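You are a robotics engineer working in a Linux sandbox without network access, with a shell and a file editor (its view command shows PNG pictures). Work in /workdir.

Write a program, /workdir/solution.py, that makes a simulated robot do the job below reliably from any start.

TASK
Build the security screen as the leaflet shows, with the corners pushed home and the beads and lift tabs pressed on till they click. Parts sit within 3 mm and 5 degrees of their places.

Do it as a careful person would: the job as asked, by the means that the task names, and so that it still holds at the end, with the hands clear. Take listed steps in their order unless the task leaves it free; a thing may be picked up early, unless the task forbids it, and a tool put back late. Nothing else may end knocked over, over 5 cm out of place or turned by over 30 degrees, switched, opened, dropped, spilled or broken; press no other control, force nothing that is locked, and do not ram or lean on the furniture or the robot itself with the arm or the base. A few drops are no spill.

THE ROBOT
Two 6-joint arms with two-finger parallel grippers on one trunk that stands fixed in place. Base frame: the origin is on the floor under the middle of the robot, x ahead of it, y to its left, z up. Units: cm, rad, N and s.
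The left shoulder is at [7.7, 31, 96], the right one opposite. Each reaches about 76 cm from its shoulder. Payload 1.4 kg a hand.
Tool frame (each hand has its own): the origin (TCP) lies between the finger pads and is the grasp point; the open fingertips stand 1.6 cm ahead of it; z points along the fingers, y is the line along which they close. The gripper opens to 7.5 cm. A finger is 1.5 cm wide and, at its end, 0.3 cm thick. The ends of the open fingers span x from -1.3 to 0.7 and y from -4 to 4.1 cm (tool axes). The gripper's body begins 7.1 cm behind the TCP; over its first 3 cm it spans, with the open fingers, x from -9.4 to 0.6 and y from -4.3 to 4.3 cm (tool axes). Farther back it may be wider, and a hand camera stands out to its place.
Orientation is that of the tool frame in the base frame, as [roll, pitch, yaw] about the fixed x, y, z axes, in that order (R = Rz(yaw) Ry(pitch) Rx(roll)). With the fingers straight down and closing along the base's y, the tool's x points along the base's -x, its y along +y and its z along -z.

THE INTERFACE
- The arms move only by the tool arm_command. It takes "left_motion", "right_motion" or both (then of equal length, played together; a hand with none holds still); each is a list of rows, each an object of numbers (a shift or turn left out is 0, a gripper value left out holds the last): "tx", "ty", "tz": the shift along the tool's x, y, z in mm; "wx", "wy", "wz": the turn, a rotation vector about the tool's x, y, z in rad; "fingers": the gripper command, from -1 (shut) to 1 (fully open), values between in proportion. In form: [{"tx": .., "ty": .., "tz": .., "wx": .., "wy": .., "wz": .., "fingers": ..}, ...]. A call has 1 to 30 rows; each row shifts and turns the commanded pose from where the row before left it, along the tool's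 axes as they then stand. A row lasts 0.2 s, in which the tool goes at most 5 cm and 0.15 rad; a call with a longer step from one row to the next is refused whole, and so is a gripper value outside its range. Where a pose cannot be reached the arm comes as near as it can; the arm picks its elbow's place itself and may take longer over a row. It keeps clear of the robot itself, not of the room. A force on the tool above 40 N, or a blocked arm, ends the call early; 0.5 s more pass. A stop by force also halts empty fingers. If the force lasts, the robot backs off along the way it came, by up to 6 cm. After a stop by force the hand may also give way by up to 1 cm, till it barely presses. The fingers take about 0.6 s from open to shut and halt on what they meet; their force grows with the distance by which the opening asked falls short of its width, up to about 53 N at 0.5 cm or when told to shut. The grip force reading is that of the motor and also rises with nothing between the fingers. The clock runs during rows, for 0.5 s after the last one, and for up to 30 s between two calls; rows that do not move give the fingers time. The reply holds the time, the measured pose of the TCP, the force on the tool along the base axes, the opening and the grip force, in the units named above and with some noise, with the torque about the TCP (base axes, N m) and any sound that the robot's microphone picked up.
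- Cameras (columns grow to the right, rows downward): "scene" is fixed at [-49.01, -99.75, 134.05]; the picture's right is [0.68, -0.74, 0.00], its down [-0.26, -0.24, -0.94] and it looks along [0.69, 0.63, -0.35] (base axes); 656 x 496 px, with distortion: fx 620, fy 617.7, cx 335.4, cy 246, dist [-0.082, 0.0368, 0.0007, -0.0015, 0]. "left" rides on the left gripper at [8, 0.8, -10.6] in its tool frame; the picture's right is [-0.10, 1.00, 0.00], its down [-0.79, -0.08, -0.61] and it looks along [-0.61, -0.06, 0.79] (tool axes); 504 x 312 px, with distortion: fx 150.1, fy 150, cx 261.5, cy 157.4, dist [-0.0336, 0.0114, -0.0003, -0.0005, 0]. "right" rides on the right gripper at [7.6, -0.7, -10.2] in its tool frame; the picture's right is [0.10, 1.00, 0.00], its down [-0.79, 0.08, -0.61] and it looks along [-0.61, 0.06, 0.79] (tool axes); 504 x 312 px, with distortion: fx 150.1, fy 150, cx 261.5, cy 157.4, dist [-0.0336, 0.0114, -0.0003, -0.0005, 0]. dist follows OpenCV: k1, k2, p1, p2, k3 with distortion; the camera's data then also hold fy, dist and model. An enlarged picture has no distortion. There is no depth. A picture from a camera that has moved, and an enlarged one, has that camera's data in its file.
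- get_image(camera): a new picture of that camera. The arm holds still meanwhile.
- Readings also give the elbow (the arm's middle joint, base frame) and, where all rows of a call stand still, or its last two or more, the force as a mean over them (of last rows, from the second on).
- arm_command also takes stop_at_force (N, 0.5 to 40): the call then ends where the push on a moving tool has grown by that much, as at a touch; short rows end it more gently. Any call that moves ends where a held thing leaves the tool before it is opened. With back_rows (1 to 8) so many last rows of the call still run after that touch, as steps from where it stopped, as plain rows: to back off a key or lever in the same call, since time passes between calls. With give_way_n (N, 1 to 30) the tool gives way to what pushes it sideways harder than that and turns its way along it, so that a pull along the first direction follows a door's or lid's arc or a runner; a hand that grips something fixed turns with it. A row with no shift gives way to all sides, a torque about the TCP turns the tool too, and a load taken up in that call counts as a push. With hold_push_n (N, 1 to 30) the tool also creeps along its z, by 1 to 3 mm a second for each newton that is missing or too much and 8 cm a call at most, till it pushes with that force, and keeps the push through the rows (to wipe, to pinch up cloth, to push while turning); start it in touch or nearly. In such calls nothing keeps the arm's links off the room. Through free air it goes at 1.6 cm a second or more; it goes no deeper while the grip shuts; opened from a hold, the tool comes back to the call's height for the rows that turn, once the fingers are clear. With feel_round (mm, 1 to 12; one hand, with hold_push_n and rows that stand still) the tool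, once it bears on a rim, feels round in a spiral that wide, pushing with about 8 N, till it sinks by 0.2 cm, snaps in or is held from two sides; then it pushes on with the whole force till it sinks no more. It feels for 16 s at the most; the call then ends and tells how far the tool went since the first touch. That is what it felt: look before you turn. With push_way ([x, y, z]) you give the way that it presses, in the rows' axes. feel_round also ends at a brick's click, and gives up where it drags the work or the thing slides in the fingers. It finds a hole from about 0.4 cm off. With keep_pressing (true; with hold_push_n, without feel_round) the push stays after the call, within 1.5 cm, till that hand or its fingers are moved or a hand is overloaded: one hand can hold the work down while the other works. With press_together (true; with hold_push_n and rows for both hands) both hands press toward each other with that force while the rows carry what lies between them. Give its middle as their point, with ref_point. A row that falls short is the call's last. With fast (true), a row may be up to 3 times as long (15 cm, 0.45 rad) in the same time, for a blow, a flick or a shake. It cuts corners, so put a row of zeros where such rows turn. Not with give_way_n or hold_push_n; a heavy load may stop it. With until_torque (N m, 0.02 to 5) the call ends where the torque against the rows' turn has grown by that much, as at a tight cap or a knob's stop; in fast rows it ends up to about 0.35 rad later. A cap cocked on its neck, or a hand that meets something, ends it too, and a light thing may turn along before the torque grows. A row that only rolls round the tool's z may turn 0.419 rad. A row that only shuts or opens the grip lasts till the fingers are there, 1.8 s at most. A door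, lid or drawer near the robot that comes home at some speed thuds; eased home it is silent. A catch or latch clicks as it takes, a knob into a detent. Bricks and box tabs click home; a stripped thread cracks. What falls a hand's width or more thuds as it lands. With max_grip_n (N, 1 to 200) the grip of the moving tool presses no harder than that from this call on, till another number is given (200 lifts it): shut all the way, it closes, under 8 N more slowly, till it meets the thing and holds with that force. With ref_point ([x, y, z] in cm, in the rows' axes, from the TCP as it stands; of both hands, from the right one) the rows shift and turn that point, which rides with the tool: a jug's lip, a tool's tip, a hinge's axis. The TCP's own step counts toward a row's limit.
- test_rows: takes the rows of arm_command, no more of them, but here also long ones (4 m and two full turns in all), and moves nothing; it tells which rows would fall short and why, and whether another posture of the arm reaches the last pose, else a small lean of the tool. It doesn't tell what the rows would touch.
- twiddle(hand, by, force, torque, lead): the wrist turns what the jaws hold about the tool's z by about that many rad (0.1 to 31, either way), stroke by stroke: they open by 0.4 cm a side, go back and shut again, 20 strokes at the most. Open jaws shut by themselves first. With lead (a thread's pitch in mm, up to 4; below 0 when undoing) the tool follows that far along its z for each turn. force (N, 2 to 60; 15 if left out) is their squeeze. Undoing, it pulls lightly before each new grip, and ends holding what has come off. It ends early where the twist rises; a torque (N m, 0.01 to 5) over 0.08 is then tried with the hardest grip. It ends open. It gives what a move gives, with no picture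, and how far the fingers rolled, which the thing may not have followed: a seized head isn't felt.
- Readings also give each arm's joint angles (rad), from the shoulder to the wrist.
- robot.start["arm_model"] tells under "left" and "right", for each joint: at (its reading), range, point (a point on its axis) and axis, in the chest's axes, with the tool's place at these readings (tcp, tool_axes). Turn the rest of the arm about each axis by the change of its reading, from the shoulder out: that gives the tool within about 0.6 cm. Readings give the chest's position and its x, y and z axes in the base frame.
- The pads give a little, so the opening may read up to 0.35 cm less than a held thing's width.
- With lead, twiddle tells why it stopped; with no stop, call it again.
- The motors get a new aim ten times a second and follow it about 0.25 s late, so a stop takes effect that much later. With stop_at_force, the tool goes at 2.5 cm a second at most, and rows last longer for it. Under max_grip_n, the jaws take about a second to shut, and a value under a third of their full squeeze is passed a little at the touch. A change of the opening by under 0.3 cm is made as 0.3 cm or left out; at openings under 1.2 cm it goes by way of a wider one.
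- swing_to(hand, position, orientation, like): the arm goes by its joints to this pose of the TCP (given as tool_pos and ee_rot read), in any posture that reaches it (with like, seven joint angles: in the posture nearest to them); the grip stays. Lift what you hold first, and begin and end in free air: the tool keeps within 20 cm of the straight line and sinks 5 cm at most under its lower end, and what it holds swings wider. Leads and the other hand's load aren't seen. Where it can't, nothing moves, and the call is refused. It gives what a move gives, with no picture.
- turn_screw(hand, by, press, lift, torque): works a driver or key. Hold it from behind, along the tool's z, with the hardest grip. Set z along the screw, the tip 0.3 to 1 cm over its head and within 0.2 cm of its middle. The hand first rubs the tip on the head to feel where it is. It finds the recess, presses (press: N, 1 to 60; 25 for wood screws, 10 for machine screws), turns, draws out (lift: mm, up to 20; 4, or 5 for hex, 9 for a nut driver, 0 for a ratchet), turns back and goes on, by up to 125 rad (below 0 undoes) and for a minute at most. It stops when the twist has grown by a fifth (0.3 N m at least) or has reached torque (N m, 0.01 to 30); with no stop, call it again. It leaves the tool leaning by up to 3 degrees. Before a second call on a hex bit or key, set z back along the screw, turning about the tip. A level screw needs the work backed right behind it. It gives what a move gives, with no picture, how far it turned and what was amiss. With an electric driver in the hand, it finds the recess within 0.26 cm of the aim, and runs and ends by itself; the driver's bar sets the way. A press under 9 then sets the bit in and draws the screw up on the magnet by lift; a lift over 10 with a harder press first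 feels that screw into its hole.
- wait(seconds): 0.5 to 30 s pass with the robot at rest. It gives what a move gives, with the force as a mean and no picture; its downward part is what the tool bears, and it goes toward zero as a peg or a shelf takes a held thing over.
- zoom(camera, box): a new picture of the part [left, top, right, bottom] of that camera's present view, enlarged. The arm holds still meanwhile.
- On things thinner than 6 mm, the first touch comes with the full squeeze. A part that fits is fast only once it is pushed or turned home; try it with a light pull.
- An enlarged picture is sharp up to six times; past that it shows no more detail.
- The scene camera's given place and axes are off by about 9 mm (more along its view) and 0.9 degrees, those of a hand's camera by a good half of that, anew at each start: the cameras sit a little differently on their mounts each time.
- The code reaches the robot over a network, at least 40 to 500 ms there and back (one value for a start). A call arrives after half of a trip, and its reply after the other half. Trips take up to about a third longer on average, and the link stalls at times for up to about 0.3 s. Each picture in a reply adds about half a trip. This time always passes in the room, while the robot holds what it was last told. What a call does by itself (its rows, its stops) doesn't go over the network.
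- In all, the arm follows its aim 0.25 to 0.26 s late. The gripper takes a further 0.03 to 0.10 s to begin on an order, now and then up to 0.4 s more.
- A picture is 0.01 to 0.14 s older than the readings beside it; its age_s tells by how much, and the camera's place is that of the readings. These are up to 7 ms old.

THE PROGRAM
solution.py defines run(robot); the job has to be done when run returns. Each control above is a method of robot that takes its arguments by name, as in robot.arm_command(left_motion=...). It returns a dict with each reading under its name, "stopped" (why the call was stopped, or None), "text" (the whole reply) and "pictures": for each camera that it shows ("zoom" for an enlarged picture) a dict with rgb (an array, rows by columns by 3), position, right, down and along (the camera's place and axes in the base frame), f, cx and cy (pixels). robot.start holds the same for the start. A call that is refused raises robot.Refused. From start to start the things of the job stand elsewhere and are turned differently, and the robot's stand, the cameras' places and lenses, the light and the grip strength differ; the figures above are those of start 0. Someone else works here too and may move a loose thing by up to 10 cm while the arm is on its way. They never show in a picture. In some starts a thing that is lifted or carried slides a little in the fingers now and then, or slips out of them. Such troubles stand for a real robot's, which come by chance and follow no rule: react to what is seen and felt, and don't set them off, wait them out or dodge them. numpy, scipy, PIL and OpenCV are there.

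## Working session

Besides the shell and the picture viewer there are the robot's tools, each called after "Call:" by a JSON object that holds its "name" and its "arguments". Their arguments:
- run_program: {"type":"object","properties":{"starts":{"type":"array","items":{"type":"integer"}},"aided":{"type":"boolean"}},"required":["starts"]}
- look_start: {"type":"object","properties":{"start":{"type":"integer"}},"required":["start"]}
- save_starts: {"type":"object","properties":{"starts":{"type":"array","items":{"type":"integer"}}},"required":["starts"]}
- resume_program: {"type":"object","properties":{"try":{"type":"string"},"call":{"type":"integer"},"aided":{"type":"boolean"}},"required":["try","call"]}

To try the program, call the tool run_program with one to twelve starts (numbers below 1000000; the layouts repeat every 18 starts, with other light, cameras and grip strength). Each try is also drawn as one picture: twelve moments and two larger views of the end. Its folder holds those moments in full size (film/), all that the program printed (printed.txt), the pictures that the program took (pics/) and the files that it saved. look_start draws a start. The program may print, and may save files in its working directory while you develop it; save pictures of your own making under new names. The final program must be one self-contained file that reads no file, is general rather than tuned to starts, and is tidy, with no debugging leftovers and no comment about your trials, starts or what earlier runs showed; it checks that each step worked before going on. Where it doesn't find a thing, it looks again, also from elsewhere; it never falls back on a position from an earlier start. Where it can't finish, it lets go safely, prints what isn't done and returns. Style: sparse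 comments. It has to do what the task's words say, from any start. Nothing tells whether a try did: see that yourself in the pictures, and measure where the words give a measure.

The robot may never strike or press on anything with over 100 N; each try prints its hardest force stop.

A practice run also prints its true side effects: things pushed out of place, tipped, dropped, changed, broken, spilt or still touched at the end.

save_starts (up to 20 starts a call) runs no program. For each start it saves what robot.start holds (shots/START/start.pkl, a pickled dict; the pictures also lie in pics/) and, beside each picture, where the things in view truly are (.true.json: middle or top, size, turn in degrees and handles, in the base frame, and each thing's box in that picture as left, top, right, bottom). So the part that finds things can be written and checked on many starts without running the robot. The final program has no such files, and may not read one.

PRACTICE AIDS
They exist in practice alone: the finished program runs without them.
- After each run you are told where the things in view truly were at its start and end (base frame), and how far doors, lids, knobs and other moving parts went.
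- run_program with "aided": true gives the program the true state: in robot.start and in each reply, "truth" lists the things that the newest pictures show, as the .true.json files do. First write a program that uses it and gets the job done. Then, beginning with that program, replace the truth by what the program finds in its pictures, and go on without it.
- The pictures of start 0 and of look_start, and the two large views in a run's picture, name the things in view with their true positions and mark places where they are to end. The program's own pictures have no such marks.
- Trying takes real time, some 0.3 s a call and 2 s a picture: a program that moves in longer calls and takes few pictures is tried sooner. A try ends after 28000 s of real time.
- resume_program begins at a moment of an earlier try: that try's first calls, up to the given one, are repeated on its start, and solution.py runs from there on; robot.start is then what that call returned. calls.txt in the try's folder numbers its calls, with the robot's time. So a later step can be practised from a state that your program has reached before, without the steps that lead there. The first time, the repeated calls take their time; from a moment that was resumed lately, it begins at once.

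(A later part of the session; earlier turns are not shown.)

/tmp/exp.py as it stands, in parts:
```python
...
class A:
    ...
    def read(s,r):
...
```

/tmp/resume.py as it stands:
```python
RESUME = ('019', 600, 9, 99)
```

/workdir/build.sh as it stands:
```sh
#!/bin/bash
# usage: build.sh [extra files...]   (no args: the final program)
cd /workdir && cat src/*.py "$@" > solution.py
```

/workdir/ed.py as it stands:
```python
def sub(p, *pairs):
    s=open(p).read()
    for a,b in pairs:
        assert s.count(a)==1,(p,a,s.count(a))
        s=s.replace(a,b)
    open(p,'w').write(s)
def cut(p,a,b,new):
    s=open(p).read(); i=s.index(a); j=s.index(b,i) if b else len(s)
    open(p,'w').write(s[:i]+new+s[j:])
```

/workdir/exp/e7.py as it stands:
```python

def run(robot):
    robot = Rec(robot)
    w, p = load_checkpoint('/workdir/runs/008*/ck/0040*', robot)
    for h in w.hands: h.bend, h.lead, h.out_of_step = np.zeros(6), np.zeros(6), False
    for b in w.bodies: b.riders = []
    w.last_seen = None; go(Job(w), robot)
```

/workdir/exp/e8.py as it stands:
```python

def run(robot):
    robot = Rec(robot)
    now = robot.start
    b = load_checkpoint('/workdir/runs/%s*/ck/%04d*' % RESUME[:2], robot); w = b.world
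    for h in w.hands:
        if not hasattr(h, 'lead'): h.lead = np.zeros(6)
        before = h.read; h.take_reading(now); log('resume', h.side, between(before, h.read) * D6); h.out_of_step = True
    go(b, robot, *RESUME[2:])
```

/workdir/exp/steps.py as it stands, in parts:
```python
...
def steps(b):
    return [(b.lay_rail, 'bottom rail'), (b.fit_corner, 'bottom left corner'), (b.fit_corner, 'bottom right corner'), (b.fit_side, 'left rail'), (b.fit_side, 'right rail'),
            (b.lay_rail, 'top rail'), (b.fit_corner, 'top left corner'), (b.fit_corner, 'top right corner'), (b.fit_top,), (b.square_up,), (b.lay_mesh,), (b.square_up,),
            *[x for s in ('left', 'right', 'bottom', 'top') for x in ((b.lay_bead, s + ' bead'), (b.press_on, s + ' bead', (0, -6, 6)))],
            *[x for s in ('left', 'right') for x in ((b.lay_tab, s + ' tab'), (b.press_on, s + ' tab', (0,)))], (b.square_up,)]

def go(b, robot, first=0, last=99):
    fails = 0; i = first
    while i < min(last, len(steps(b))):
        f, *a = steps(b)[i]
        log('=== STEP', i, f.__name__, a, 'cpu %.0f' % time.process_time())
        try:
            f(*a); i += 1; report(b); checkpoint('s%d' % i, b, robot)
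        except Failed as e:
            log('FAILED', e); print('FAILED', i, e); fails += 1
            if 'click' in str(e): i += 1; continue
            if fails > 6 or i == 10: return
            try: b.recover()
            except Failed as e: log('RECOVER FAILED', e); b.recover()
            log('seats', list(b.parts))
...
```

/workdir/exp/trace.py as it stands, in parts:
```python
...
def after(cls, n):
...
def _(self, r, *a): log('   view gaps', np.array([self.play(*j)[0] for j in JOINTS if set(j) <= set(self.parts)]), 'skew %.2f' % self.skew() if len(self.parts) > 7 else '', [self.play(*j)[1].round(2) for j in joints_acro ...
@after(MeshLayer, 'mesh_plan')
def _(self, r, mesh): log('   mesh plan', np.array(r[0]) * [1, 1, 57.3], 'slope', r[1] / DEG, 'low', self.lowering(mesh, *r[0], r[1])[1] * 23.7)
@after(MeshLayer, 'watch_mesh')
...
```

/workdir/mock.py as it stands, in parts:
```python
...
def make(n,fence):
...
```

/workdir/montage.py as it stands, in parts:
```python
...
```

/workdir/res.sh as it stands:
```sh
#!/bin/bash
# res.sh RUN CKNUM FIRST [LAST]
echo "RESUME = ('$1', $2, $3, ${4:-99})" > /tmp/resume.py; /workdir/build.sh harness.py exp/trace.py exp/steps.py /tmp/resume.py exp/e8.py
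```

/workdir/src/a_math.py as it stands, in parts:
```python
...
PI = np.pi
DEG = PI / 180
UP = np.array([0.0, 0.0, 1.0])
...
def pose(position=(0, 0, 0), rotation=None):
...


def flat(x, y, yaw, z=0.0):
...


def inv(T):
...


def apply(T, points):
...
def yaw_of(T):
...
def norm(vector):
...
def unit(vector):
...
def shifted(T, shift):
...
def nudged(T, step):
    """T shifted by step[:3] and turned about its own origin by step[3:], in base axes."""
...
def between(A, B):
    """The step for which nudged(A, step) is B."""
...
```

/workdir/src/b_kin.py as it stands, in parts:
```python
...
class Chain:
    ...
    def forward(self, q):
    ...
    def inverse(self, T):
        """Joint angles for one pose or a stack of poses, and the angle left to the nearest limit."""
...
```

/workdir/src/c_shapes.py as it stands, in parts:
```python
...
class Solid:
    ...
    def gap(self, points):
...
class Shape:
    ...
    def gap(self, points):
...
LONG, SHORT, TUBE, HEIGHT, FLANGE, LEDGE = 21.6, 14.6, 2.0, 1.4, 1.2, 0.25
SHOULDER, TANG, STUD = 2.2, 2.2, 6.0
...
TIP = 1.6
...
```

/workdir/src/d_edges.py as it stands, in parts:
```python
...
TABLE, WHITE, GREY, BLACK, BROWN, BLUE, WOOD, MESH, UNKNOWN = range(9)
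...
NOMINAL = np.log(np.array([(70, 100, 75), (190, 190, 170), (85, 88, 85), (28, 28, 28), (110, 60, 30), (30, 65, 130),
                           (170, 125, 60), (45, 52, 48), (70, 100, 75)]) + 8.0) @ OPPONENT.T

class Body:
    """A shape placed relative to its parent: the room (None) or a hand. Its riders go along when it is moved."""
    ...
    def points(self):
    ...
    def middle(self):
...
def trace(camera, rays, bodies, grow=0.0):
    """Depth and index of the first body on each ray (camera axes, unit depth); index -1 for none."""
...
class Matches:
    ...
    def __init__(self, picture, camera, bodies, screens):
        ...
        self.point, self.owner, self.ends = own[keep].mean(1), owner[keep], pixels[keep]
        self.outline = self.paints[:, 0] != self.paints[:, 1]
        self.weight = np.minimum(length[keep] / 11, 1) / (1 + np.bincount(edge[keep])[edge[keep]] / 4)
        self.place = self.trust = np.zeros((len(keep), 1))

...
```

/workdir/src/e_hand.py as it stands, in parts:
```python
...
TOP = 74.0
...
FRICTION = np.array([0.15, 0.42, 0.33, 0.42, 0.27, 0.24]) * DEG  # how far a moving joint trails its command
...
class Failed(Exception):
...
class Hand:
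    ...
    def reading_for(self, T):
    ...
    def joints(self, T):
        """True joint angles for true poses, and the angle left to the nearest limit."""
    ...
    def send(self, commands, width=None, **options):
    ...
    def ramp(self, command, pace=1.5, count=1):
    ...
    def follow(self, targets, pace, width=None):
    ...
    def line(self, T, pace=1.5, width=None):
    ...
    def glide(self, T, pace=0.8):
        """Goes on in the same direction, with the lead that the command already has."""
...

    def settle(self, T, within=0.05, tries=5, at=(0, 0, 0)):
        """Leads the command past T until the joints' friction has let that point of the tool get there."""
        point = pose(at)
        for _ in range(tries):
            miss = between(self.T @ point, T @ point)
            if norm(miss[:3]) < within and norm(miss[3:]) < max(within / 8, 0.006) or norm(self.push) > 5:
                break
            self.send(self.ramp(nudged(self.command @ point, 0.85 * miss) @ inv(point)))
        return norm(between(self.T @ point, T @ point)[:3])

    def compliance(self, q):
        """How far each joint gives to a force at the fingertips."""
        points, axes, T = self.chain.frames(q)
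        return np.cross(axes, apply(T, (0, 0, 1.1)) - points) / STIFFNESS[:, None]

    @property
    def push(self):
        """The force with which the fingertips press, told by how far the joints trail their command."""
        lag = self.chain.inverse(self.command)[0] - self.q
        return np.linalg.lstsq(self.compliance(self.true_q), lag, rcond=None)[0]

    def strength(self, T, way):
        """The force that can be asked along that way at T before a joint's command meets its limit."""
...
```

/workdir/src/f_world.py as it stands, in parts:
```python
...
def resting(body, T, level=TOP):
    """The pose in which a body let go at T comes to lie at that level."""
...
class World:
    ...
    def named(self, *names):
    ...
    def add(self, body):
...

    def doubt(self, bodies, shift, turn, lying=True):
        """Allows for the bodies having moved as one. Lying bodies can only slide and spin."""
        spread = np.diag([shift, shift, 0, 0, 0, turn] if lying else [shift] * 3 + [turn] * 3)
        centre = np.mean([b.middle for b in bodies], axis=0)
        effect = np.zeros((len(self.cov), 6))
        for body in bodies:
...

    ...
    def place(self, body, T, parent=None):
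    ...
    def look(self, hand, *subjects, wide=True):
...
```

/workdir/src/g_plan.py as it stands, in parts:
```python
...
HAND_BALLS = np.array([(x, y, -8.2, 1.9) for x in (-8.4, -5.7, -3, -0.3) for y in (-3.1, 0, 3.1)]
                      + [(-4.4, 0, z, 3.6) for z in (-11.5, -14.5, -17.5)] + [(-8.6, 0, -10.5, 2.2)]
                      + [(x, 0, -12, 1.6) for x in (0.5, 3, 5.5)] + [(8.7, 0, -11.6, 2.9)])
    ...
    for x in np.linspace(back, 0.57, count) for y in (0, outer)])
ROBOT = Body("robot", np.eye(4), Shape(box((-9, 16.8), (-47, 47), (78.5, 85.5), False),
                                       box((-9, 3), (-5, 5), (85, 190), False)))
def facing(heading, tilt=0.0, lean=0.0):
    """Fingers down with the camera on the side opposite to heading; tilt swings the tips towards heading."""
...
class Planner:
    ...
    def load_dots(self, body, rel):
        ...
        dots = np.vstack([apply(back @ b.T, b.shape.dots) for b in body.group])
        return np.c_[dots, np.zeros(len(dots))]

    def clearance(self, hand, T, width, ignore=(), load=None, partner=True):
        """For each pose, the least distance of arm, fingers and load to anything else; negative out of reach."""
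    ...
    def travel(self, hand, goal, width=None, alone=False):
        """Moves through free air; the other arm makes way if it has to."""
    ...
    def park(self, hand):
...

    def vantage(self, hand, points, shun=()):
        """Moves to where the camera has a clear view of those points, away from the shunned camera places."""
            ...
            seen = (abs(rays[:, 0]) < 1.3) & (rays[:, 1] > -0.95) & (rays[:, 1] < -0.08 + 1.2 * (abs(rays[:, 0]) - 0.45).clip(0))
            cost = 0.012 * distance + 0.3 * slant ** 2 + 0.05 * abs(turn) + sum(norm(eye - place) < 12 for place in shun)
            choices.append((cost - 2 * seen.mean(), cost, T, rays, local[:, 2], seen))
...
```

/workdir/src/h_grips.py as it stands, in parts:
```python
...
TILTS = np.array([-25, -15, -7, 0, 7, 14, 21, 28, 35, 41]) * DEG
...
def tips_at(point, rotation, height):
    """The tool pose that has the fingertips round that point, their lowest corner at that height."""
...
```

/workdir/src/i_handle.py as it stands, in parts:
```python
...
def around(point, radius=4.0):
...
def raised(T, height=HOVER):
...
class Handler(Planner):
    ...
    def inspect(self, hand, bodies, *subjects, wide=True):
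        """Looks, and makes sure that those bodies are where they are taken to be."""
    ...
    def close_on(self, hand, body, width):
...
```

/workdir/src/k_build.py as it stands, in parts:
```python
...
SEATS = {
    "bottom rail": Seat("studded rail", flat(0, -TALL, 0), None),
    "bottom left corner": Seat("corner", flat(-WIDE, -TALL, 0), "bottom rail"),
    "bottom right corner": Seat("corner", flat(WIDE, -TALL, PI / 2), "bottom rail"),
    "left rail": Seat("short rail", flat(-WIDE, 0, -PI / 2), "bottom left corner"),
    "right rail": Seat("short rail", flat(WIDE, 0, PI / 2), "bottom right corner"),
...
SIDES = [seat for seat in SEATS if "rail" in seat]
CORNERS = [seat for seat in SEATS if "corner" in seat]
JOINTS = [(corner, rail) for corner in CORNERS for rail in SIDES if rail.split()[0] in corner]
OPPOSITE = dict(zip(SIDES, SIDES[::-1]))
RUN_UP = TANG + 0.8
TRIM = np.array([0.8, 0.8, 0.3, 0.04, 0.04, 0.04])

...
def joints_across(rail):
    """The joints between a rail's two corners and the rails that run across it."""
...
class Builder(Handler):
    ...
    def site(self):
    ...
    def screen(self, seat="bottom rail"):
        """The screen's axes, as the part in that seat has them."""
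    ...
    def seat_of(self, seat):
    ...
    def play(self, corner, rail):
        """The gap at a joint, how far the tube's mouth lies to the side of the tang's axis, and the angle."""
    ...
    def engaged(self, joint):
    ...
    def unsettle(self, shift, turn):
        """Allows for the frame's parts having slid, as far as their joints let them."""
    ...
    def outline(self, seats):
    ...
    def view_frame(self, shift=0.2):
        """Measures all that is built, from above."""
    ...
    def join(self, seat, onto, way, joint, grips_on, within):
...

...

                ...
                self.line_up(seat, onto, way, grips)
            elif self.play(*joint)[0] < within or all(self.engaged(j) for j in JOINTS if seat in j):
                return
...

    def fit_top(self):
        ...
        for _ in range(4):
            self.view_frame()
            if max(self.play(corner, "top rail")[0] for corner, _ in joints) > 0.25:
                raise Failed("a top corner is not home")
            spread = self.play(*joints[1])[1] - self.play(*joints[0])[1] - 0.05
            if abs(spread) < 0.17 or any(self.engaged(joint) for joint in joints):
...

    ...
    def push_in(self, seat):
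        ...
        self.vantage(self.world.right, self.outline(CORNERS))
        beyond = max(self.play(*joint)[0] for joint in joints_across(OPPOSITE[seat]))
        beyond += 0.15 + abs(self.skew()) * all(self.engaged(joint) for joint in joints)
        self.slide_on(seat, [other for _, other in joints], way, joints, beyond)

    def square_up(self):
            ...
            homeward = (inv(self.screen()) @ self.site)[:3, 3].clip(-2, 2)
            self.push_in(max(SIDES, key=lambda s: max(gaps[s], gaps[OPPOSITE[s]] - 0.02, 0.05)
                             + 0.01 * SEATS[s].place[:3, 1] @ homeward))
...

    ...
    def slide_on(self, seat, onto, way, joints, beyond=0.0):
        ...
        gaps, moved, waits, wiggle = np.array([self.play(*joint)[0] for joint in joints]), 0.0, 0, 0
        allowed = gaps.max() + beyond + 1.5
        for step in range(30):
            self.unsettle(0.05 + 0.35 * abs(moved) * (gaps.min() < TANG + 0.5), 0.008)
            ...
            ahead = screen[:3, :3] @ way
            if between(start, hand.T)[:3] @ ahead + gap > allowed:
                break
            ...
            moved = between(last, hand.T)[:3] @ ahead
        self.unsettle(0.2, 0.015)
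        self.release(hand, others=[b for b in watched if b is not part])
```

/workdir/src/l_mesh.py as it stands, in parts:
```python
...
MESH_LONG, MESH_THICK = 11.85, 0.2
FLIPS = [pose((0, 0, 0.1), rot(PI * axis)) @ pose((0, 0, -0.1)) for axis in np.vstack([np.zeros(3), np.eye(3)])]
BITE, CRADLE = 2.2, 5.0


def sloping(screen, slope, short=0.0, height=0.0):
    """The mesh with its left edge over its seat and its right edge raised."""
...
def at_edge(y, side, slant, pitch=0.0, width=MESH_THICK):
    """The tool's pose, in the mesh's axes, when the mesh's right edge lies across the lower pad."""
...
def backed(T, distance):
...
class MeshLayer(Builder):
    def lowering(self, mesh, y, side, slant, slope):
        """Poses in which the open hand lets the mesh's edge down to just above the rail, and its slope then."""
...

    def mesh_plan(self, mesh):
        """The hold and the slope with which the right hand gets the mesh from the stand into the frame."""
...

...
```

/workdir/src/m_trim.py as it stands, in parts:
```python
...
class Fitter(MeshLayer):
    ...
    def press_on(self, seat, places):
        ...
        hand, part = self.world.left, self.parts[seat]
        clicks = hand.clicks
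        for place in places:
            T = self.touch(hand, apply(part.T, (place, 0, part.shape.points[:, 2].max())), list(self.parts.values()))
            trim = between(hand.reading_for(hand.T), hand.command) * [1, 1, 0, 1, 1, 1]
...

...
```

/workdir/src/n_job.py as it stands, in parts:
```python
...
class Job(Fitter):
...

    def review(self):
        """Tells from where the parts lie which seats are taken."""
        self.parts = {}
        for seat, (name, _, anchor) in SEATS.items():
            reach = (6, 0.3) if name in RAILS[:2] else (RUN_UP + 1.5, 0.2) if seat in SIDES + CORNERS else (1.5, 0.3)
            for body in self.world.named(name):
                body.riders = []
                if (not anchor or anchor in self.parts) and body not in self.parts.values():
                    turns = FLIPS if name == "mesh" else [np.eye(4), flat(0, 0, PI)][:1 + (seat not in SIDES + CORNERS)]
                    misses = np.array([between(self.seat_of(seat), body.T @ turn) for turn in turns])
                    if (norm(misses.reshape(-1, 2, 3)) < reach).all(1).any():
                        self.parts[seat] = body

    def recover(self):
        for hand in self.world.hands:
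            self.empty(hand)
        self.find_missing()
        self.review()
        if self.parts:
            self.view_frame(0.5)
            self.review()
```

```bash
cd /workdir && python - <<'E'
exec(open('ed.py').read())
sub('src/k_build.py',
("elif self.play(*joint)[0] < within or all(self.engaged(j) for j in JOINTS if seat in j):",
 "elif self.engaged(joint) and (self.play(*joint)[0] < within or all(self.engaged(j) for j in JOINTS if seat in j)):"),
("""            if max(self.play(corner, "top rail")[0] for corner, _ in joints) > 0.25:
                raise Failed("a top corner is not home")
""","""            if (max(self.play(corner, "top rail")[0] for corner, _ in joints) > 0.25
                    or not all(self.engaged(joint) for joint in JOINTS if joint not in joints)):
                raise Failed("a joint has come open")
"""),
("""            self.view_frame()
            gaps = {""","""            self.view_frame()
            if not all(self.engaged(joint) for joint in JOINTS):
                raise Failed("a joint has come open")
            gaps = {"""),
("        allowed = gaps.max() + beyond + 1.5\n","        allowed, extra = gaps.max() + 1.5, beyond\n"),
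("if between(start, hand.T)[:3] @ ahead + gap > allowed:","if between(start, hand.T)[:3] @ ahead + gaps.max() > allowed + extra * (gaps.max() < TANG - 0.4):"))
cut('src/n_job.py','    def review','    def recover','''    def review(self):
        """Tells from where the parts lie which seats are taken."""
        self.parts = {}
        for seat, (name, _, anchor) in SEATS.items():
            for body in self.world.named(name):
                if seat not in self.parts and body not in self.parts.values() and anchor in [None, *self.parts]:
                    self.parts[seat], body.riders = body, []
                    if not self.seated(seat):
                        del self.parts[seat]

    def seated(self, seat):
        """Whether a part is in its seat, or lined up in front of it."""
        part, anchor = self.parts[seat], SEATS[seat].anchor
        for joint in {(seat, anchor), (anchor, seat)} & set(JOINTS):
            return self.engaged(joint) or (abs(self.play(*joint) - (RUN_UP, 0, 0)) < (1.2, 0.8, 0.15)).all()
        turns = FLIPS if seat == "mesh" else [flat(0, 0, turn) for turn in (0, PI * (seat not in SIDES))]
        misses = np.array([between(self.seat_of(seat), part.T @ turn) for turn in turns]).reshape(-1, 2, 3)
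        return (norm(misses) < (8 if seat == "bottom rail" else 5.5 if seat == "top rail" else 1.5, 0.3)).all(1).any()

''')
E
./build.sh harness.py exp/trace.py exp/steps.py exp/e7.py
```

```text
(no output)
```

Call:
{"name": "resume_program", "arguments": {"try": "runs/008_start4", "call": 40, "aided": true}}

```text
start 4: the program ran to its end; ended at 741 s after 797 calls; force stops 0; side effects: ss mesh is still touched; picture: runs/021_start4/film.png
truly, at the start (base frame, cm): studded bottom rail middle [57.4, 5.3, 74.9], turned -80.0 degrees; plain top rail middle [42.3, 12.0, 74.7], turned 95.0 degrees; security mesh panel middle [45.6, -35.8, 82.9], turned -9.0 degrees; short screen rail middle [32.7, 13.4, 74.7], turned -120.0 degrees; short screen rail middle [65.2, 26.5, 74.7], turned -15.0 degrees; screen corner stake middle [28.3, 29.3, 74.7], turned -77.0 degrees; screen corner stake middle [63.7, 38.2, 74.7], turned -67.0 degrees; screen corner stake middle [40.3, 40.8, 74.7], turned -11.0 degrees; screen corner stake middle [48.5, 53.7, 74.7], turned 74.0 degrees; short clamping bead middle [57.0, -17.7, 74.6], turned -4.0 degrees; short clamping bead middle [33.7, -13.2, 74.6], turned 27.0 degrees; long clamping bead middle [42.9, -27.2, 74.6], turned -5.0 degrees; long clamping bead middle [26.6, -36.9, 74.6], turned 89.0 degrees; lift tab middle [30.5, -35.6, 74.8], turned 92.0 degrees; lift tab middle [45.1, -5.9, 74.8], turned -119.0 degrees; slotted mesh stand middle [45.6, -36.0, 75.6], turned -99.0 degrees
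truly, at the end (base frame, cm): studded bottom rail middle [30.0, 30.8, 74.9], turned -88.0 degrees; plain top rail middle [48.0, 31.4, 74.7], turned 92.0 degrees; security mesh panel middle [39.0, 32.3, 83.6], turned 92.0 degrees; short screen rail middle [39.5, 18.6, 74.7], turned 1.0 degrees; short screen rail middle [38.8, 43.5, 74.7], turned -178.0 degrees; screen corner stake middle [47.3, 19.9, 74.7], turned 93.0 degrees; screen corner stake middle [46.6, 42.7, 74.7], turned -178.0 degrees; screen corner stake middle [30.7, 42.2, 74.7], turned -89.0 degrees; screen corner stake middle [31.6, 19.5, 74.7], turned 2.0 degrees; short clamping bead middle [57.0, -17.7, 74.6], turned -4.0 degrees; short clamping bead middle [33.7, -13.2, 74.6], turned 27.0 degrees; long clamping bead middle [42.9, -27.2, 74.6], turned -5.0 degrees; long clamping bead middle [26.6, -36.9, 74.6], turned 89.0 degrees; lift tab middle [30.5, -35.6, 74.8], turned 92.0 degrees; lift tab middle [45.1, -5.9, 74.8], turned -119.0 degrees
FAILED 1 the corner is not where it was
FAILED 10 the mesh met something on its way down
```

```bash
cd /workdir && L=runs/021_start4/log.txt; sed -n '/STEP 8/,/STEP 10/p' $L | grep -E "view gaps|push_in" | cut -c1-120;  sed -n '/STEP 10/,$p' $L | cut -c1-220; ls runs/021_start4/ov | tail -22 | tr '\n' ' '
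```

```text
[539 526]    view gaps [ 0.02  0.02 -0.01 -0.    3.41  0.01  3.48 -0.02] skew 0.45 [np.float64(-0.15), np.float64(-0.4)]
[563 547]    view gaps [ 0.01  0.06 -0.02 -0.01  3.34 -0.03  3.45 -0.02] skew 0.36 [np.float64(-0.2), np.float64(-0.39)]
[587 567]    view gaps [ 0.02  0.13 -0.01  0.    3.26 -0.02  3.46 -0.01] skew 0.35 [np.float64(-0.34), np.float64(-0.4)]
[587 567] push_in top rail
[662 622]    view gaps [ 0.   -0.    0.01  0.02 -0.03  0.01  0.58  0.02] skew 0.14 [np.float64(-0.0), np.float64(0.02)]
[662 622] push_in bottom rail
[807 702]    view gaps [-0.01  0.05  0.02  0.06 -0.03  0.01 -0.03  0.04] skew -0.04 [np.float64(-0.01), np.float64(0.01)
[807 702] === STEP 10 lay_mesh [] cpu 44
[807 702]    mesh plan [-4. -1. 56.] slope 36.0 low 2.5792226728860257
[810 708]    fit right [-0.08  0.08  0.11  0.74 -0.02 -0.11] mesh [ 0.04 -0.01  0.01 -1.62  0.28  0.44]
[810 708]    agree mesh 0.76 17
[816 714]    settle [ 0.12 -0.03  0.18  0.02 -0.06  0.02] push [-0.35 -0.02  0.51]
[820 726] vantage left ..
[824 728]    fit left [-0.04 -0.02  0.05 -0.03  0.    0.06] mesh [ 0.33  0.32 -0.86  3.99  0.59 -0.04]
[824 728]    agree mesh 0.47 20
[824 728]    fit left [-0.   -0.    0.    0.   -0.02 -0.  ] mesh [ 0.14  0.13 -0.4   0.84 -2.03 -1.38]
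[824 728]    agree mesh 0.54 21
[824 728]    fit left [-0.   -0.   -0.    0.   -0.01 -0.01] mesh [ 0.25  0.03  0.03 -1.75  2.18 -1.66]
[824 728]    agree mesh 0.54 21
[824 728]    fit left [-0.   -0.   -0.    0.   -0.01 -0.  ] mesh [-0.02  0.03 -0.2   0.48 -0.68 -0.46]
[824 728]    agree mesh 0.54 21
[824 728]    mesh miss [-0.37 -0.56  3.59 -0.02] edge z [75.58 75.99 88.78]
[824 728]    truth security mesh panel [39.3, 32.1, 82.9] 90.0 40 | mine [39.38 32.66 82.37] -90.3 33.3
[829 735]    settle [-0.04 -0.03 -0.14 -0.19  0.29 -0.06] push [0.05 0.45 1.58]
[832 735]    fit left [ 0.   -0.01  0.    0.01 -0.02  0.  ] mesh [-0.03  0.24  0.03 -0.03 -0.01  0.19]
[832 735]    agree mesh 0.53 21
[832 735]    fit left [-0.   -0.    0.    0.01 -0.01 -0.  ] mesh [-0.08  0.11 -0.29  0.5  -0.99 -0.7 ]
[832 735]    agree mesh 0.53 21
[832 735]    fit left [-0.    0.    0.    0.01 -0.02 -0.  ] mesh [ 0.17  0.17 -0.49  0.03  1.73 -0.96]
[832 735]    agree mesh 0.53 21
[832 735]    fit left [-0.   -0.    0.    0.01 -0.01 -0.  ] mesh [-0.08  0.11 -0.29  0.5  -0.99 -0.7 ]
[832 735]    agree mesh 0.53 21
[832 735]    mesh miss [-0.44  0.15  4.2  -0.11] edge z [75.9  75.82 89.86]
[832 735]    truth security mesh panel [38.9, 32.3, 83.3] 93.0 43 | mine [39.05 32.92 82.94] -87.9 36.2
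[837 741]    settle [ 0.15 -0.01  0.23  0.35 -0.14 -0.16] push [-0.37  0.26  1.08]
[837 741] FAILED the mesh met something on its way down
0788_l_0.jpg 0791_r_0.jpg 0791_r_1.jpg 0792_l_0.jpg 0795_r_0.jpg 0795_r_1.jpg 0796_l_0.jpg 0801_l_0.jpg 0801_l_1.jpg 0807_l_0.jpg 0807_l_1.jpg 0807_l_2.jpg 0807_l_3.jpg 0807_l_4.jpg 0810_r_0.jpg 0810_r_1.jpg 0824_l_0.jpg 0824_l_1.jpg 0824_l_2.jpg 0832_l_0.jpg 0832_l_1.jpg 0832_l_2.jpg 
```

```bash
cd /workdir && python montage.py v/a.png 3 0.55 runs/021_start4/ov/0810_r_* runs/021_start4/ov/0824_l_* runs/021_start4/ov/0832_l_0*; ls runs/021_start4/film | tail -4; sed -n '/push_in bottom/,/STEP 10/p' runs/021_start4/log.txt | grep "slide pl" | cut -c1-150 | awk 'NR%3==1'
```

```text
08_393s.png
09_486s.png
10_603s.png
11_741s.png
[681 642]    slide plays [ 0.1   0.06 -0.44  0.02  0.06  0.02] moved 0.00 wig 0 stride 0.53 err [-0.39 -0.07  0.09 -0.1   0.19  0.05] push [ 0.33 -0.1
[693 648]    slide plays [ 0.01  0.02 -0.29 -0.04  0.03  0.45] moved 0.06 wig 0 stride 0.32 err [-0.29 -0.02  0.1  -0.17  0.98 -0.01] push [ 1.75 -1.0
[705 653]    slide plays [-0.   -0.   -0.16 -0.04  0.01  0.71] moved -0.04 wig 0 stride 0.29 err [-0.28 -0.03  0.08 -0.    0.5  -0.09] push [ 2.52 -1.
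[717 659]    slide plays [-0.01  0.01 -0.2  -0.05  0.02  0.65] moved 0.01 wig 0 stride 0.26 err [-0.26 -0.01  0.08  0.02  0.36 -0.03] push [ 2.65 -1.5
[729 664]    slide plays [-0.02  0.01 -0.17 -0.06  0.02  0.66] moved 0.01 wig 0 stride 0.26 err [-0.26 -0.01  0.07  0.01  0.42 -0.02] push [ 2.62 -1.5
[741 669]    slide plays [-0.03  0.01 -0.16 -0.06  0.01  0.58] moved 0.00 wig 0 stride 0.25 err [-0.24 -0.02  0.07  0.02  0.44  0.01] push [ 2.61 -1.5
[753 675]    slide plays [-0.03  0.01 -0.16 -0.07  0.02  0.56] moved 0.00 wig 0 stride 0.23 err [-0.23 -0.01  0.07  0.02  0.44  0.03] push [ 2.61 -1.5
[765 680]    slide plays [-0.03  0.01 -0.17 -0.07  0.03  0.55] moved -0.02 wig 0 stride 0.24 err [-0.24 -0.02  0.06  0.02  0.43  0.06] push [ 2.59 -1.
[777 686]    slide plays [-0.04  0.02 -0.13 -0.08  0.03  0.56] moved 0.01 wig 0 stride 0.23 err [-0.23 -0.01  0.05 -0.08  0.3   0.02] push [ 2.55 -1.5
[789 691]    slide plays [-0.03  0.02 -0.17 -0.07  0.03  0.38] moved 0.01 wig 0 stride 0.23 err [-0.23  0.    0.05 -0.06  0.29  0.07] push [ 2.51 -1.4
```

View /workdir/v/a.png

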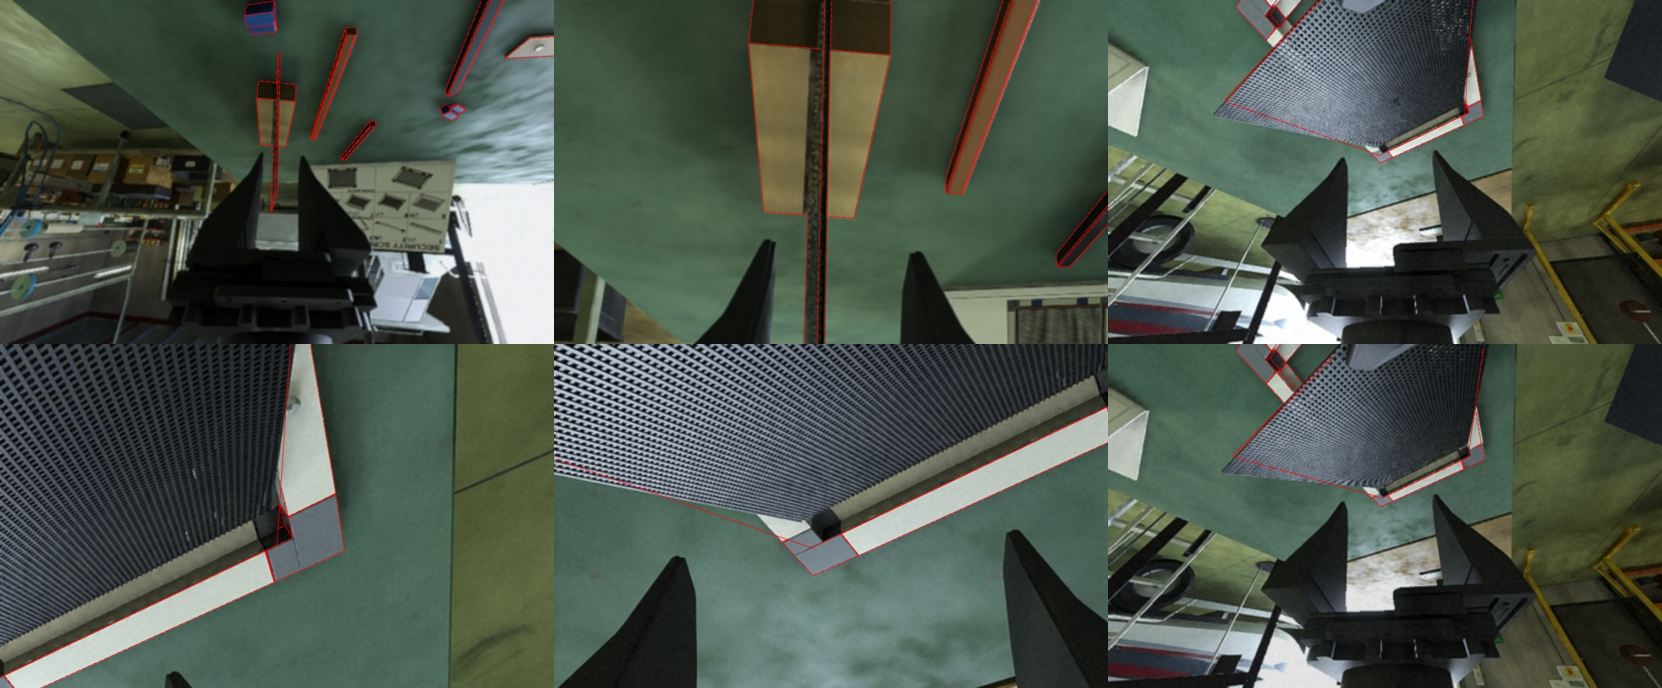

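```bash
cd /workdir && python - <<'E'
exec(open('ed.py').read())
sub('src/d_edges.py',("(45, 52, 48)","(58, 63, 62)"),
("        self.outline = self.paints[:, 0] != self.paints[:, 1]\n",
"""        lattice = (self.paints == MESH).any(1) & (picture.f > 10 * local[keep, 0, 2])
        self.outline = (self.paints[:, 0] != self.paints[:, 1]) & ~lattice
"""))
cut('src/e_hand.py','    def settle','    def compliance','''    def settle(self, T, within=0.05, tries=5, at=(0, 0, 0)):
        """Leads the command past T until the joints' friction has let that point of the tool get there."""
        point = pose(at)
        for _ in range(tries):
            miss = between(self.T @ point, T @ point)
            if norm(miss[:3]) < within and norm(miss[3:]) < max(within / 8, 0.006) or norm(self.push) > 5:
                break
            aim = nudged(self.command @ point, 0.85 * miss) @ inv(point)
            now, goal = self.chain.inverse(np.array([self.command, aim]))[0]
            slack = FRICTION * np.sign(goal - now) - self.lead
            self.send(self.ramp(self.chain.forward(goal + slack * np.minimum(2 * abs(goal - now) / FRICTION, 0.55))))
        return norm(between(self.T @ point, T @ point)[:3])

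    def bear_down(self, force, depth):
        """Lowers the tool until it rests on something with about that force, by that depth at most."""
        start, free = self.T[2, 3], max(self.push[2], -1.5)
        for _ in range(int(depth / 0.15) + 8):
            if self.push[2] < min(free, -0.8) - force or self.T[2, 3] < start - depth:
                break
            self.send(self.ramp(shifted(self.command, -0.15 * UP)))

''')
sub('src/f_world.py',("def doubt(self, bodies, shift, turn, lying=True):","def doubt(self, bodies, shift, turn, lying=True):"),
("""        centre = np.mean([b.middle for b in bodies], axis=0)
        effect""","""        centre = bodies[0].parent.T[:3, 3] if bodies[0].parent else np.mean([b.middle for b in bodies], axis=0)
        effect"""))
sub('src/g_plan.py',("        return np.c_[dots, np.zeros(len(dots))]","        return np.c_[dots, DROOP * norm(dots) * (body.name == \"mesh\")]"),
("ROBOT = Body","DROOP = 0.15  # how far the mesh may hang down from the fingers\nROBOT = Body"),
("def vantage(self, hand, points, shun=()):","def vantage(self, hand, points, shun=(), face=UP):"),
("cost = 0.012 * distance + 0.3 * slant ** 2 + 0.05 * abs(turn) + sum(norm(eye - place) < 12 for place in shun)",
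 "cost = 0.012 * distance - 1.2 * unit(eye - centre) @ face + 0.05 * abs(turn) + sum(norm(eye - place) < 12 for place in shun)"))
sub('src/k_build.py',("TRIM = np.array([0.8, 0.8, 0.3, 0.04, 0.04, 0.04])","TRIM = np.array([1.8, 1.8, 0.6, 0.09, 0.09, 0.05])"),
("        self.unsettle(0.2, 0.015)\n        self.release","        hand.line(hand.T)\n        self.unsettle(0.2, 0.015)\n        self.release"),
("""        beyond = max(self.play(*joint)[0] for joint in joints_across(OPPOSITE[seat]))
""","""        beyond = max(self.play(*joint)[0] for joint in joints_across(OPPOSITE[seat]))
"""),("gaps[OPPOSITE[s]] - 0.02, 0.05)","0.7 * gaps[OPPOSITE[s]], 0.08)"))
cut('src/l_mesh.py','    def mesh_plan',None,'''    def landings(self, mesh, rel):
        """The slopes at which the right hand, at rel on the mesh, can set its far edge down, and their costs."""
        hand, slopes = self.world.right, np.arange(15, 56, 3) * DEG
        poses = np.array([sloping(self.screen(), slope, 0.5, height) @ rel for slope in slopes for height in (0, 6)])
        free = self.clearance(hand, poses, CRADLE, [mesh], partner=False).reshape(-1, 2).min(1) > 1
        room = hand.joints(poses)[1].reshape(-1, 2).min(1)
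        return list(zip(5 * slopes[free] + 0.3 / room[free], slopes[free]))

    def first_workable(self, mesh, plans):
        for _, hold, slope in sorted(plans)[:80]:
            if self.lowering(mesh, *hold, slope):
                return hold, slope
        raise Failed("no grip brings the mesh into the frame")

    def take_mesh(self, mesh):
        world, hand, plans = self.world, self.world.right, []
        outward = unit((mesh.middle - hand.chain.base) * [1, 1, 0])
        world.place(mesh, min((mesh.T @ flip for flip in FLIPS), key=lambda T: T[2, 1] + T[:3, 0] @ outward))
        for hold in itertools.product((-6.8, -4, -1), (-1, 1), np.arange(0, 81, 8) * DEG):
            rel, T = at_edge(*hold), mesh.T @ at_edge(*hold)
            poses = [backed(T, 5), T, raised(T, 6.5)]
            if ((mesh.shape.gap(apply(rel, HAND_BALLS[:, :3])) - HAND_BALLS[:, 3]).min() > 0.8
                    and self.clearance(hand, poses, 3.0, [mesh], partner=False).min() > 1):
                own = hold[2] - 0.1 * hold[0] + 0.1 / hand.joints(poses)[1].min()
                plans += [(own + cost, hold, slope) for cost, slope in self.landings(mesh, rel)]
        hold, slope = self.first_workable(mesh, plans)
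        self.travel(hand, backed(mesh.T @ at_edge(*hold), 5), 3.0)
        world.doubt([mesh], 0.25, 0.02, lying=False)
        self.inspect(hand, [mesh], around((mesh.T @ at_edge(*hold))[:3, 3], 5))
        T = mesh.T @ at_edge(*hold)
        hand.line(backed(T, 4))
        hand.line(T, 1.0)
        if hand.settle(T, 0.08, 4) > 0.4:
            raise Failed("the fingers met something at the mesh")
        self.close_on(hand, mesh, MESH_THICK)
        hand.send(hand.ramp(raised(hand.command, 6.5), 0.6))
        return hold, slope

    def lay_mesh(self):
        """Sets the far edge on the flanges, lets the near edge down on one finger, and draws that finger out."""
        world, hand, helper = self.world, self.world.right, self.world.left
        if "mesh" in self.parts:
            return
        mesh = world.named("mesh")[0]
        hold, slope = self.take_mesh(mesh)

        def tool(short, height):
            return sloping(self.screen("left rail"), slope, short, height) @ inv(mesh.rel)

        self.travel(hand, tool(0.6, 6))
        self.vantage(helper, np.vstack([self.outline(CORNERS[::2]), raised(mesh.T, -3)[:3, 3] + around(0, 12)]),
                     face=unit(UP - self.screen()[:3, 0]))
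        world.doubt([mesh], 0.3, 0.1, lying=False)
        self.watch_mesh(mesh)
        slope = self.first_workable(mesh, [(cost, hold, s) for cost, s in self.landings(mesh, inv(mesh.rel))])[1]
        for short, height, within in ((0.8, 3, 0.3), (0.7, 1.8, 0.08), (0.6, 0.7, 0.1), (0.4, 0.1, 0.2)):
            hand.glide(tool(short, height), 0.5)
            hand.settle(tool(short, height), within, 4, apply(mesh.rel, (-MESH_LONG, 0, 0)))
            self.watch_mesh(mesh)
        path, low = self.lowering(mesh, *hold, slope)
        slip = between(sloping(self.screen("left rail"), slope, 0.4) @ at_edge(*hold), hand.T)[:3] * [1, 1, 0]
        for width in (1.5, 3, CRADLE):
            hand.send([hand.command], width)
        hand.held, self.parts["mesh"] = None, mesh
        world.place(mesh, sloping(self.screen("left rail"), low, 0.4))
        hand.follow([hand.reading_for(shifted(T, slip)) for T in path], 0.8)
        world.doubt([mesh], 0.5, 0.04, lying=False)
        for _ in range(3):
            self.watch_mesh(mesh)
            miss = self.mesh_miss(mesh).diagonal().clip(-1, 1)
            if abs(miss).max() < 0.08:
                break
            hand.settle(shifted(hand.T, self.screen()[:3, :2] @ miss), 0.05, 3)
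            world.doubt([mesh], norm(miss), norm(miss) / 20)
        self.touch(helper, apply(mesh.T, (1.5 - MESH_LONG, 0, MESH_THICK + 0.6)), [mesh])
        helper.bear_down(2.5, 1.8)
        hand.send(hand.ramp(shifted(hand.command, 4 * self.screen()[:3, 0]), 0.3))
        world.place(mesh, resting(mesh, mesh.T, TOP + LEDGE))
        world.doubt([mesh], 0.3, 0.04, lying=False)
        helper.line(raised(helper.T))
        hand.line(raised(hand.T, 4))
        self.park(hand)

    def mesh_miss(self, mesh):
        """How far the middles of the mesh's left and right edge are from their seats, in the screen's axes."""
        return np.array([(x, 0) - apply(inv(self.screen(rail)) @ mesh.T, (x, 0, 0))[:2]
                         for x, rail in ((-MESH_LONG, "left rail"), (MESH_LONG, "right rail"))])

    def watch_mesh(self, mesh):
        self.world.doubt([mesh], 0.08, 0.015, lying=False)
        self.unsettle(0.04, 0.004)
        self.inspect(self.world.left, [mesh], np.vstack([mesh.points, self.outline(CORNERS)]))

    def overhang(self, mesh):
        """The shift and turn that take the mesh off the rails on which the camera sees it lie."""
        eye, rows, wanted = self.world.left.camera[:3, 3], list(0.05 * np.diag([1, 1, 30])), [0, 0, 0]
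        corners = eye + (mesh.points - eye) * ((TOP + HEIGHT + MESH_THICK - eye[2]) / (mesh.points[:, 2:] - eye[2]))
        for rail in (self.parts[seat] for seat in SIDES):
            for corner, overlap in zip(corners, TUBE / 2 - apply(inv(rail.T), corners)[:, 1]):
                if overlap > 0.04:
                    rows.append([*rail.T[:2, 1], np.cross(corner - mesh.middle, rail.T[:3, 1])[2]])
                    wanted.append(overlap + 0.15)
        return np.linalg.lstsq(np.array(rows), np.array(wanted), rcond=None)[0]

    def seat_mesh(self):
        """Feels whether the mesh lies down on the flanges, and draws it along with the fingertips until it does."""
        world, hand, mesh = self.world, self.world.left, self.parts["mesh"]
        for _ in range(6):
            self.vantage(hand, np.vstack([mesh.points, self.outline(CORNERS)]))
            self.watch_mesh(mesh)
            move = self.overhang(mesh)
            self.touch(hand, np.r_[mesh.middle[:2], TOP + HEIGHT + 0.4], [mesh], 6.0)
            start = hand.T
            for x, y, turn in [np.zeros(3), move, *(move + WIGGLES)]:
                aim = nudged(start, np.array([x, y, 0, 0, 0, turn]))
                for _ in range(3 * bool(x or y or turn)):
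                    hand.glide(raised(aim, hand.T[2, 3] - aim[2, 3]), 0.2)
                hand.bear_down(2.0, 2.0)
                if apply(hand.T, (0, 0, TIP))[2] < TOP + LEDGE + MESH_THICK + 0.27:
                    hand.line(raised(hand.T))
                    world.place(mesh, self.seat_of("mesh"))
                    world.doubt([mesh], 0.1, 0.005)
                    return
            hand.line(raised(hand.T))
            world.place(mesh, nudged(mesh.T, np.r_[move[:2], 0, 0, 0, move[2]]))
            world.doubt([mesh], 0.4, 0.04, lying=False)
        raise Failed("the mesh does not drop into the frame")

    def touch(self, hand, point, ignore, width=0.3):
        """Brings the fingertips down to just above a point; gives the pose in which they rest on it."""
        headings = yaw_of(self.screen()) + np.arange(4) * PI / 2
        poses = np.array([tips_at(point, facing(heading, tilt), point[2] - TOP) for heading in headings for tilt in TILTS[2:8]])
        free = np.minimum(*[self.clearance(hand, raised(poses, z), width, ignore) for z in (0, 2.5)])
        cost = 0.12 / hand.joints(poses)[1].clip(0.01) + 30 * (1 + poses[:, 2, 2]) - 0.2 * poses[:, :3, 0] @ hand.T[:3, 0]
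        if free.max() < 0.05:
            raise Failed("the fingertips don't reach the place to press")
        T = poses[np.argmin(np.where(free >= 0.05, cost, np.inf))]
        self.travel(hand, raised(T, 2.5), width, alone=True)
        self.world.look(hand)
        hand.line(raised(T, 0.4), 0.8)
        hand.settle(raised(T, 0.15), 0.08, 3)
        return T
''')
sub('src/l_mesh.py',("BITE, CRADLE = 2.2, 5.0\n","BITE, CRADLE = 2.2, 5.0\nWIGGLES = np.vstack([np.eye(3), -np.eye(3)]) * (0.18, 0.18, 0.012)\n"))
sub('src/m_trim.py',("        clicks = hand.clicks\n","        clicks = hand.clicks\n        self.park(self.world.right)\n"))
sub('exp/trace.py',("""@after(MeshLayer, 'mesh_plan')
def _(self, r, mesh):""","""@after(Hand, 'bear_down')
def _(self, r, *a): log('   bear', apply(self.T, (0, 0, TIP)), 'push', self.push)
@after(MeshLayer, 'overhang')
def _(self, r, *a): log('   overhang', r * [1, 1, 57.3])
@after(MeshLayer, 'first_workable')
def _(self, r, mesh, plans):"""))
sub('exp/steps.py',("(b.lay_mesh,), (b.square_up,)","(b.lay_mesh,), (b.seat_mesh,), (b.square_up,)"),("i == 10: return","i in (10, 11): return"))
E
cat >> mock.py <<'E'
Hand.bear_down=lambda s,f,d:s.line(raised(s.T,TOP+0.45-apply(s.T,(0,0,TIP))[2]))
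E
cat > /tmp/m2.py <<'E'
exec(open('/workdir/mock.py').read())
_log=log
def log(*a):
    if 'plan' in a[0]: print(a[1],round(a[3]),end=' ')
for n in range(18):
  for F in ((30,-6),(41.5,8)):
    b=make(n,F); w=b.world; hand=w.right
    for s in SIDES+CORNERS:
        p=w.add(Body(SEATS[s][0],b.site@SEATS[s][1])); b.parts[s]=p
    w.bodies=[x for x in w.bodies if x in b.parts.values() or x.name in ('mesh','stand','fence')]
    if not w.named('mesh'): print('none'); continue
    print(n,F,end=' ')
    try: b.lay_mesh(); b.seat_mesh(); print('ok',end=' | ')
    except Failed as e: print(e,end=' | ')
  print()
E
timeout 550 python /tmp/m2.py 2>&1 | cut -c1-200
```

```text
0 (30, -6) [-1. -1. 24.] 18 [-1. -1. 24.] 18 ok | 0 (41.5, 8) [-1. -1. 24.] 18 [-1. -1. 24.] 18 ok | 
1 (30, -6) [-4. -1. 40.] 27 [-4. -1. 40.] 27 ok | 1 (41.5, 8) [-4. -1. 40.] 21 [-4. -1. 40.] 21 ok | 
2 (30, -6) [-6.8 -1.  40. ] 33 [-6.8 -1.  40. ] 36 ok | 2 (41.5, 8) [-6.8 -1.  40. ] 27 [-6.8 -1.  40. ] 27 ok | 
3 (30, -6) [-1. -1. 32.] 18 [-1. -1. 32.] 18 ok | 3 (41.5, 8) [-1. -1. 32.] 18 [-1. -1. 32.] 18 ok | 
4 (30, -6) [-4. -1. 56.] 33 [-4. -1. 56.] 33 ok | 4 (41.5, 8) [-4. -1. 56.] 30 [-4. -1. 56.] 30 ok | 
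5 (30, -6) [-6.8  -1.   72.01] 42 [-6.8  -1.   72.01] 45 ok | 5 (41.5, 8) no grip brings the mesh into the frame | 
6 (30, -6) [-1. -1. 24.] 18 [-1. -1. 24.] 18 ok | 6 (41.5, 8) [-4. -1.  8.] 15 [-4. -1.  8.] 15 ok | 
7 (30, -6) [-1. -1. 32.] 18 [-1. -1. 32.] 18 ok | 7 (41.5, 8) [-1. -1. 32.] 18 [-1. -1. 32.] 18 ok | 
8 (30, -6) [-4. -1. 40.] 27 [-4. -1. 40.] 27 ok | 8 (41.5, 8) [-6.8 -1.   8. ] 15 [-6.8 -1.   8. ] 15 ok | 
9 (30, -6) [-1. -1. 24.] 18 [-1. -1. 24.] 18 ok | 9 (41.5, 8) [-1. -1. 24.] 18 [-1. -1. 24.] 18 ok | 
10 (30, -6) [-1.  1. 16.] 15 [-1.  1. 16.] 15 ok | 10 (41.5, 8) [-1.  1. 16.] 15 [-1.  1. 16.] 15 ok | 
11 (30, -6) [-6.8 -1.  40. ] 33 [-6.8 -1.  40. ] 30 ok | 11 (41.5, 8) [-6.8 -1.  40. ] 27 [-6.8 -1.  40. ] 27 ok | 
12 (30, -6) [-6.8 -1.  40. ] 33 [-6.8 -1.  40. ] 30 ok | 12 (41.5, 8) [-6.8 -1.  40. ] 27 [-6.8 -1.  40. ] 27 ok | 
13 (30, -6) [-6.8 -1.  40. ] 33 [-6.8 -1.  40. ] 30 ok | 13 (41.5, 8) [-6.8 -1.  40. ] 27 [-6.8 -1.  40. ] 27 ok | 
14 (30, -6) [-1. -1. 24.] 18 [-1. -1. 24.] 18 ok | 14 (41.5, 8) [-1. -1. 24.] 18 [-1. -1. 24.] 18 ok | 
15 (30, -6) [-1. -1. 24.] 18 [-1. -1. 24.] 18 ok | 15 (41.5, 8) [-4. -1.  8.] 15 [-4. -1.  8.] 15 ok | 
16 (30, -6) [-1. -1. 32.] 18 [-1. -1. 32.] 18 ok | 16 (41.5, 8) [-1. -1. 32.] 18 [-1. -1. 32.] 18 ok | 
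17 (30, -6) [-6.8 -1.  40. ] 33 [-6.8 -1.  40. ] 36 ok | 17 (41.5, 8) [-6.8 -1.  40. ] 27 [-6.8 -1.  40. ] 27 ok | 
```

```bash
cd /workdir && ./res.sh 021 807 9
```

```text
(no output)
```

Call:
{"name": "resume_program", "arguments": {"try": "runs/021_start4", "call": 807, "aided": true}}

```text
start 4: the program ran to its end; ended at 886 s after 236 calls; force stops 0; side effects: ss mesh is still touched; picture: runs/022_start4/film.png
truly, at the start (base frame, cm): studded bottom rail middle [57.4, 5.3, 74.9], turned -80.0 degrees; plain top rail middle [42.3, 12.0, 74.7], turned 95.0 degrees; security mesh panel middle [45.6, -35.8, 82.9], turned -9.0 degrees; short screen rail middle [32.7, 13.4, 74.7], turned -120.0 degrees; short screen rail middle [65.2, 26.5, 74.7], turned -15.0 degrees; screen corner stake middle [28.3, 29.3, 74.7], turned -77.0 degrees; screen corner stake middle [63.7, 38.2, 74.7], turned -67.0 degrees; screen corner stake middle [40.3, 40.8, 74.7], turned -11.0 degrees; screen corner stake middle [48.5, 53.7, 74.7], turned 74.0 degrees; short clamping bead middle [57.0, -17.7, 74.6], turned -4.0 degrees; short clamping bead middle [33.7, -13.2, 74.6], turned 27.0 degrees; long clamping bead middle [42.9, -27.2, 74.6], turned -5.0 degrees; long clamping bead middle [26.6, -36.9, 74.6], turned 89.0 degrees; lift tab middle [30.5, -35.6, 74.8], turned 92.0 degrees; lift tab middle [45.1, -5.9, 74.8], turned -119.0 degrees; slotted mesh stand middle [45.6, -36.0, 75.6], turned -99.0 degrees
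truly, at the end (base frame, cm): studded bottom rail middle [26.2, 29.8, 74.9], turned -86.0 degrees; plain top rail middle [44.0, 31.1, 74.7], turned 94.0 degrees; security mesh panel middle [34.2, 33.4, 85.0], turned 93.0 degrees; short screen rail middle [35.9, 18.1, 74.7], turned 4.0 degrees; short screen rail middle [34.1, 42.8, 74.7], turned -176.0 degrees; screen corner stake middle [43.7, 19.8, 74.7], turned 94.0 degrees; screen corner stake middle [42.1, 42.3, 74.7], turned -175.0 degrees; screen corner stake middle [26.4, 41.2, 74.7], turned -86.0 degrees; screen corner stake middle [28.1, 18.6, 74.7], turned 4.0 degrees; short clamping bead middle [57.0, -17.7, 74.6], turned -4.0 degrees; short clamping bead middle [33.7, -13.2, 74.6], turned 27.0 degrees; long clamping bead middle [42.9, -27.2, 74.6], turned -5.0 degrees; long clamping bead middle [26.6, -36.9, 74.6], turned 89.0 degrees; lift tab middle [30.5, -35.6, 74.8], turned 92.0 degrees; lift tab middle [45.1, -5.9, 74.8], turned -119.0 degrees
FAILED 9 the studded rail is not where it was
FAILED 10 the right arm was stopped
```

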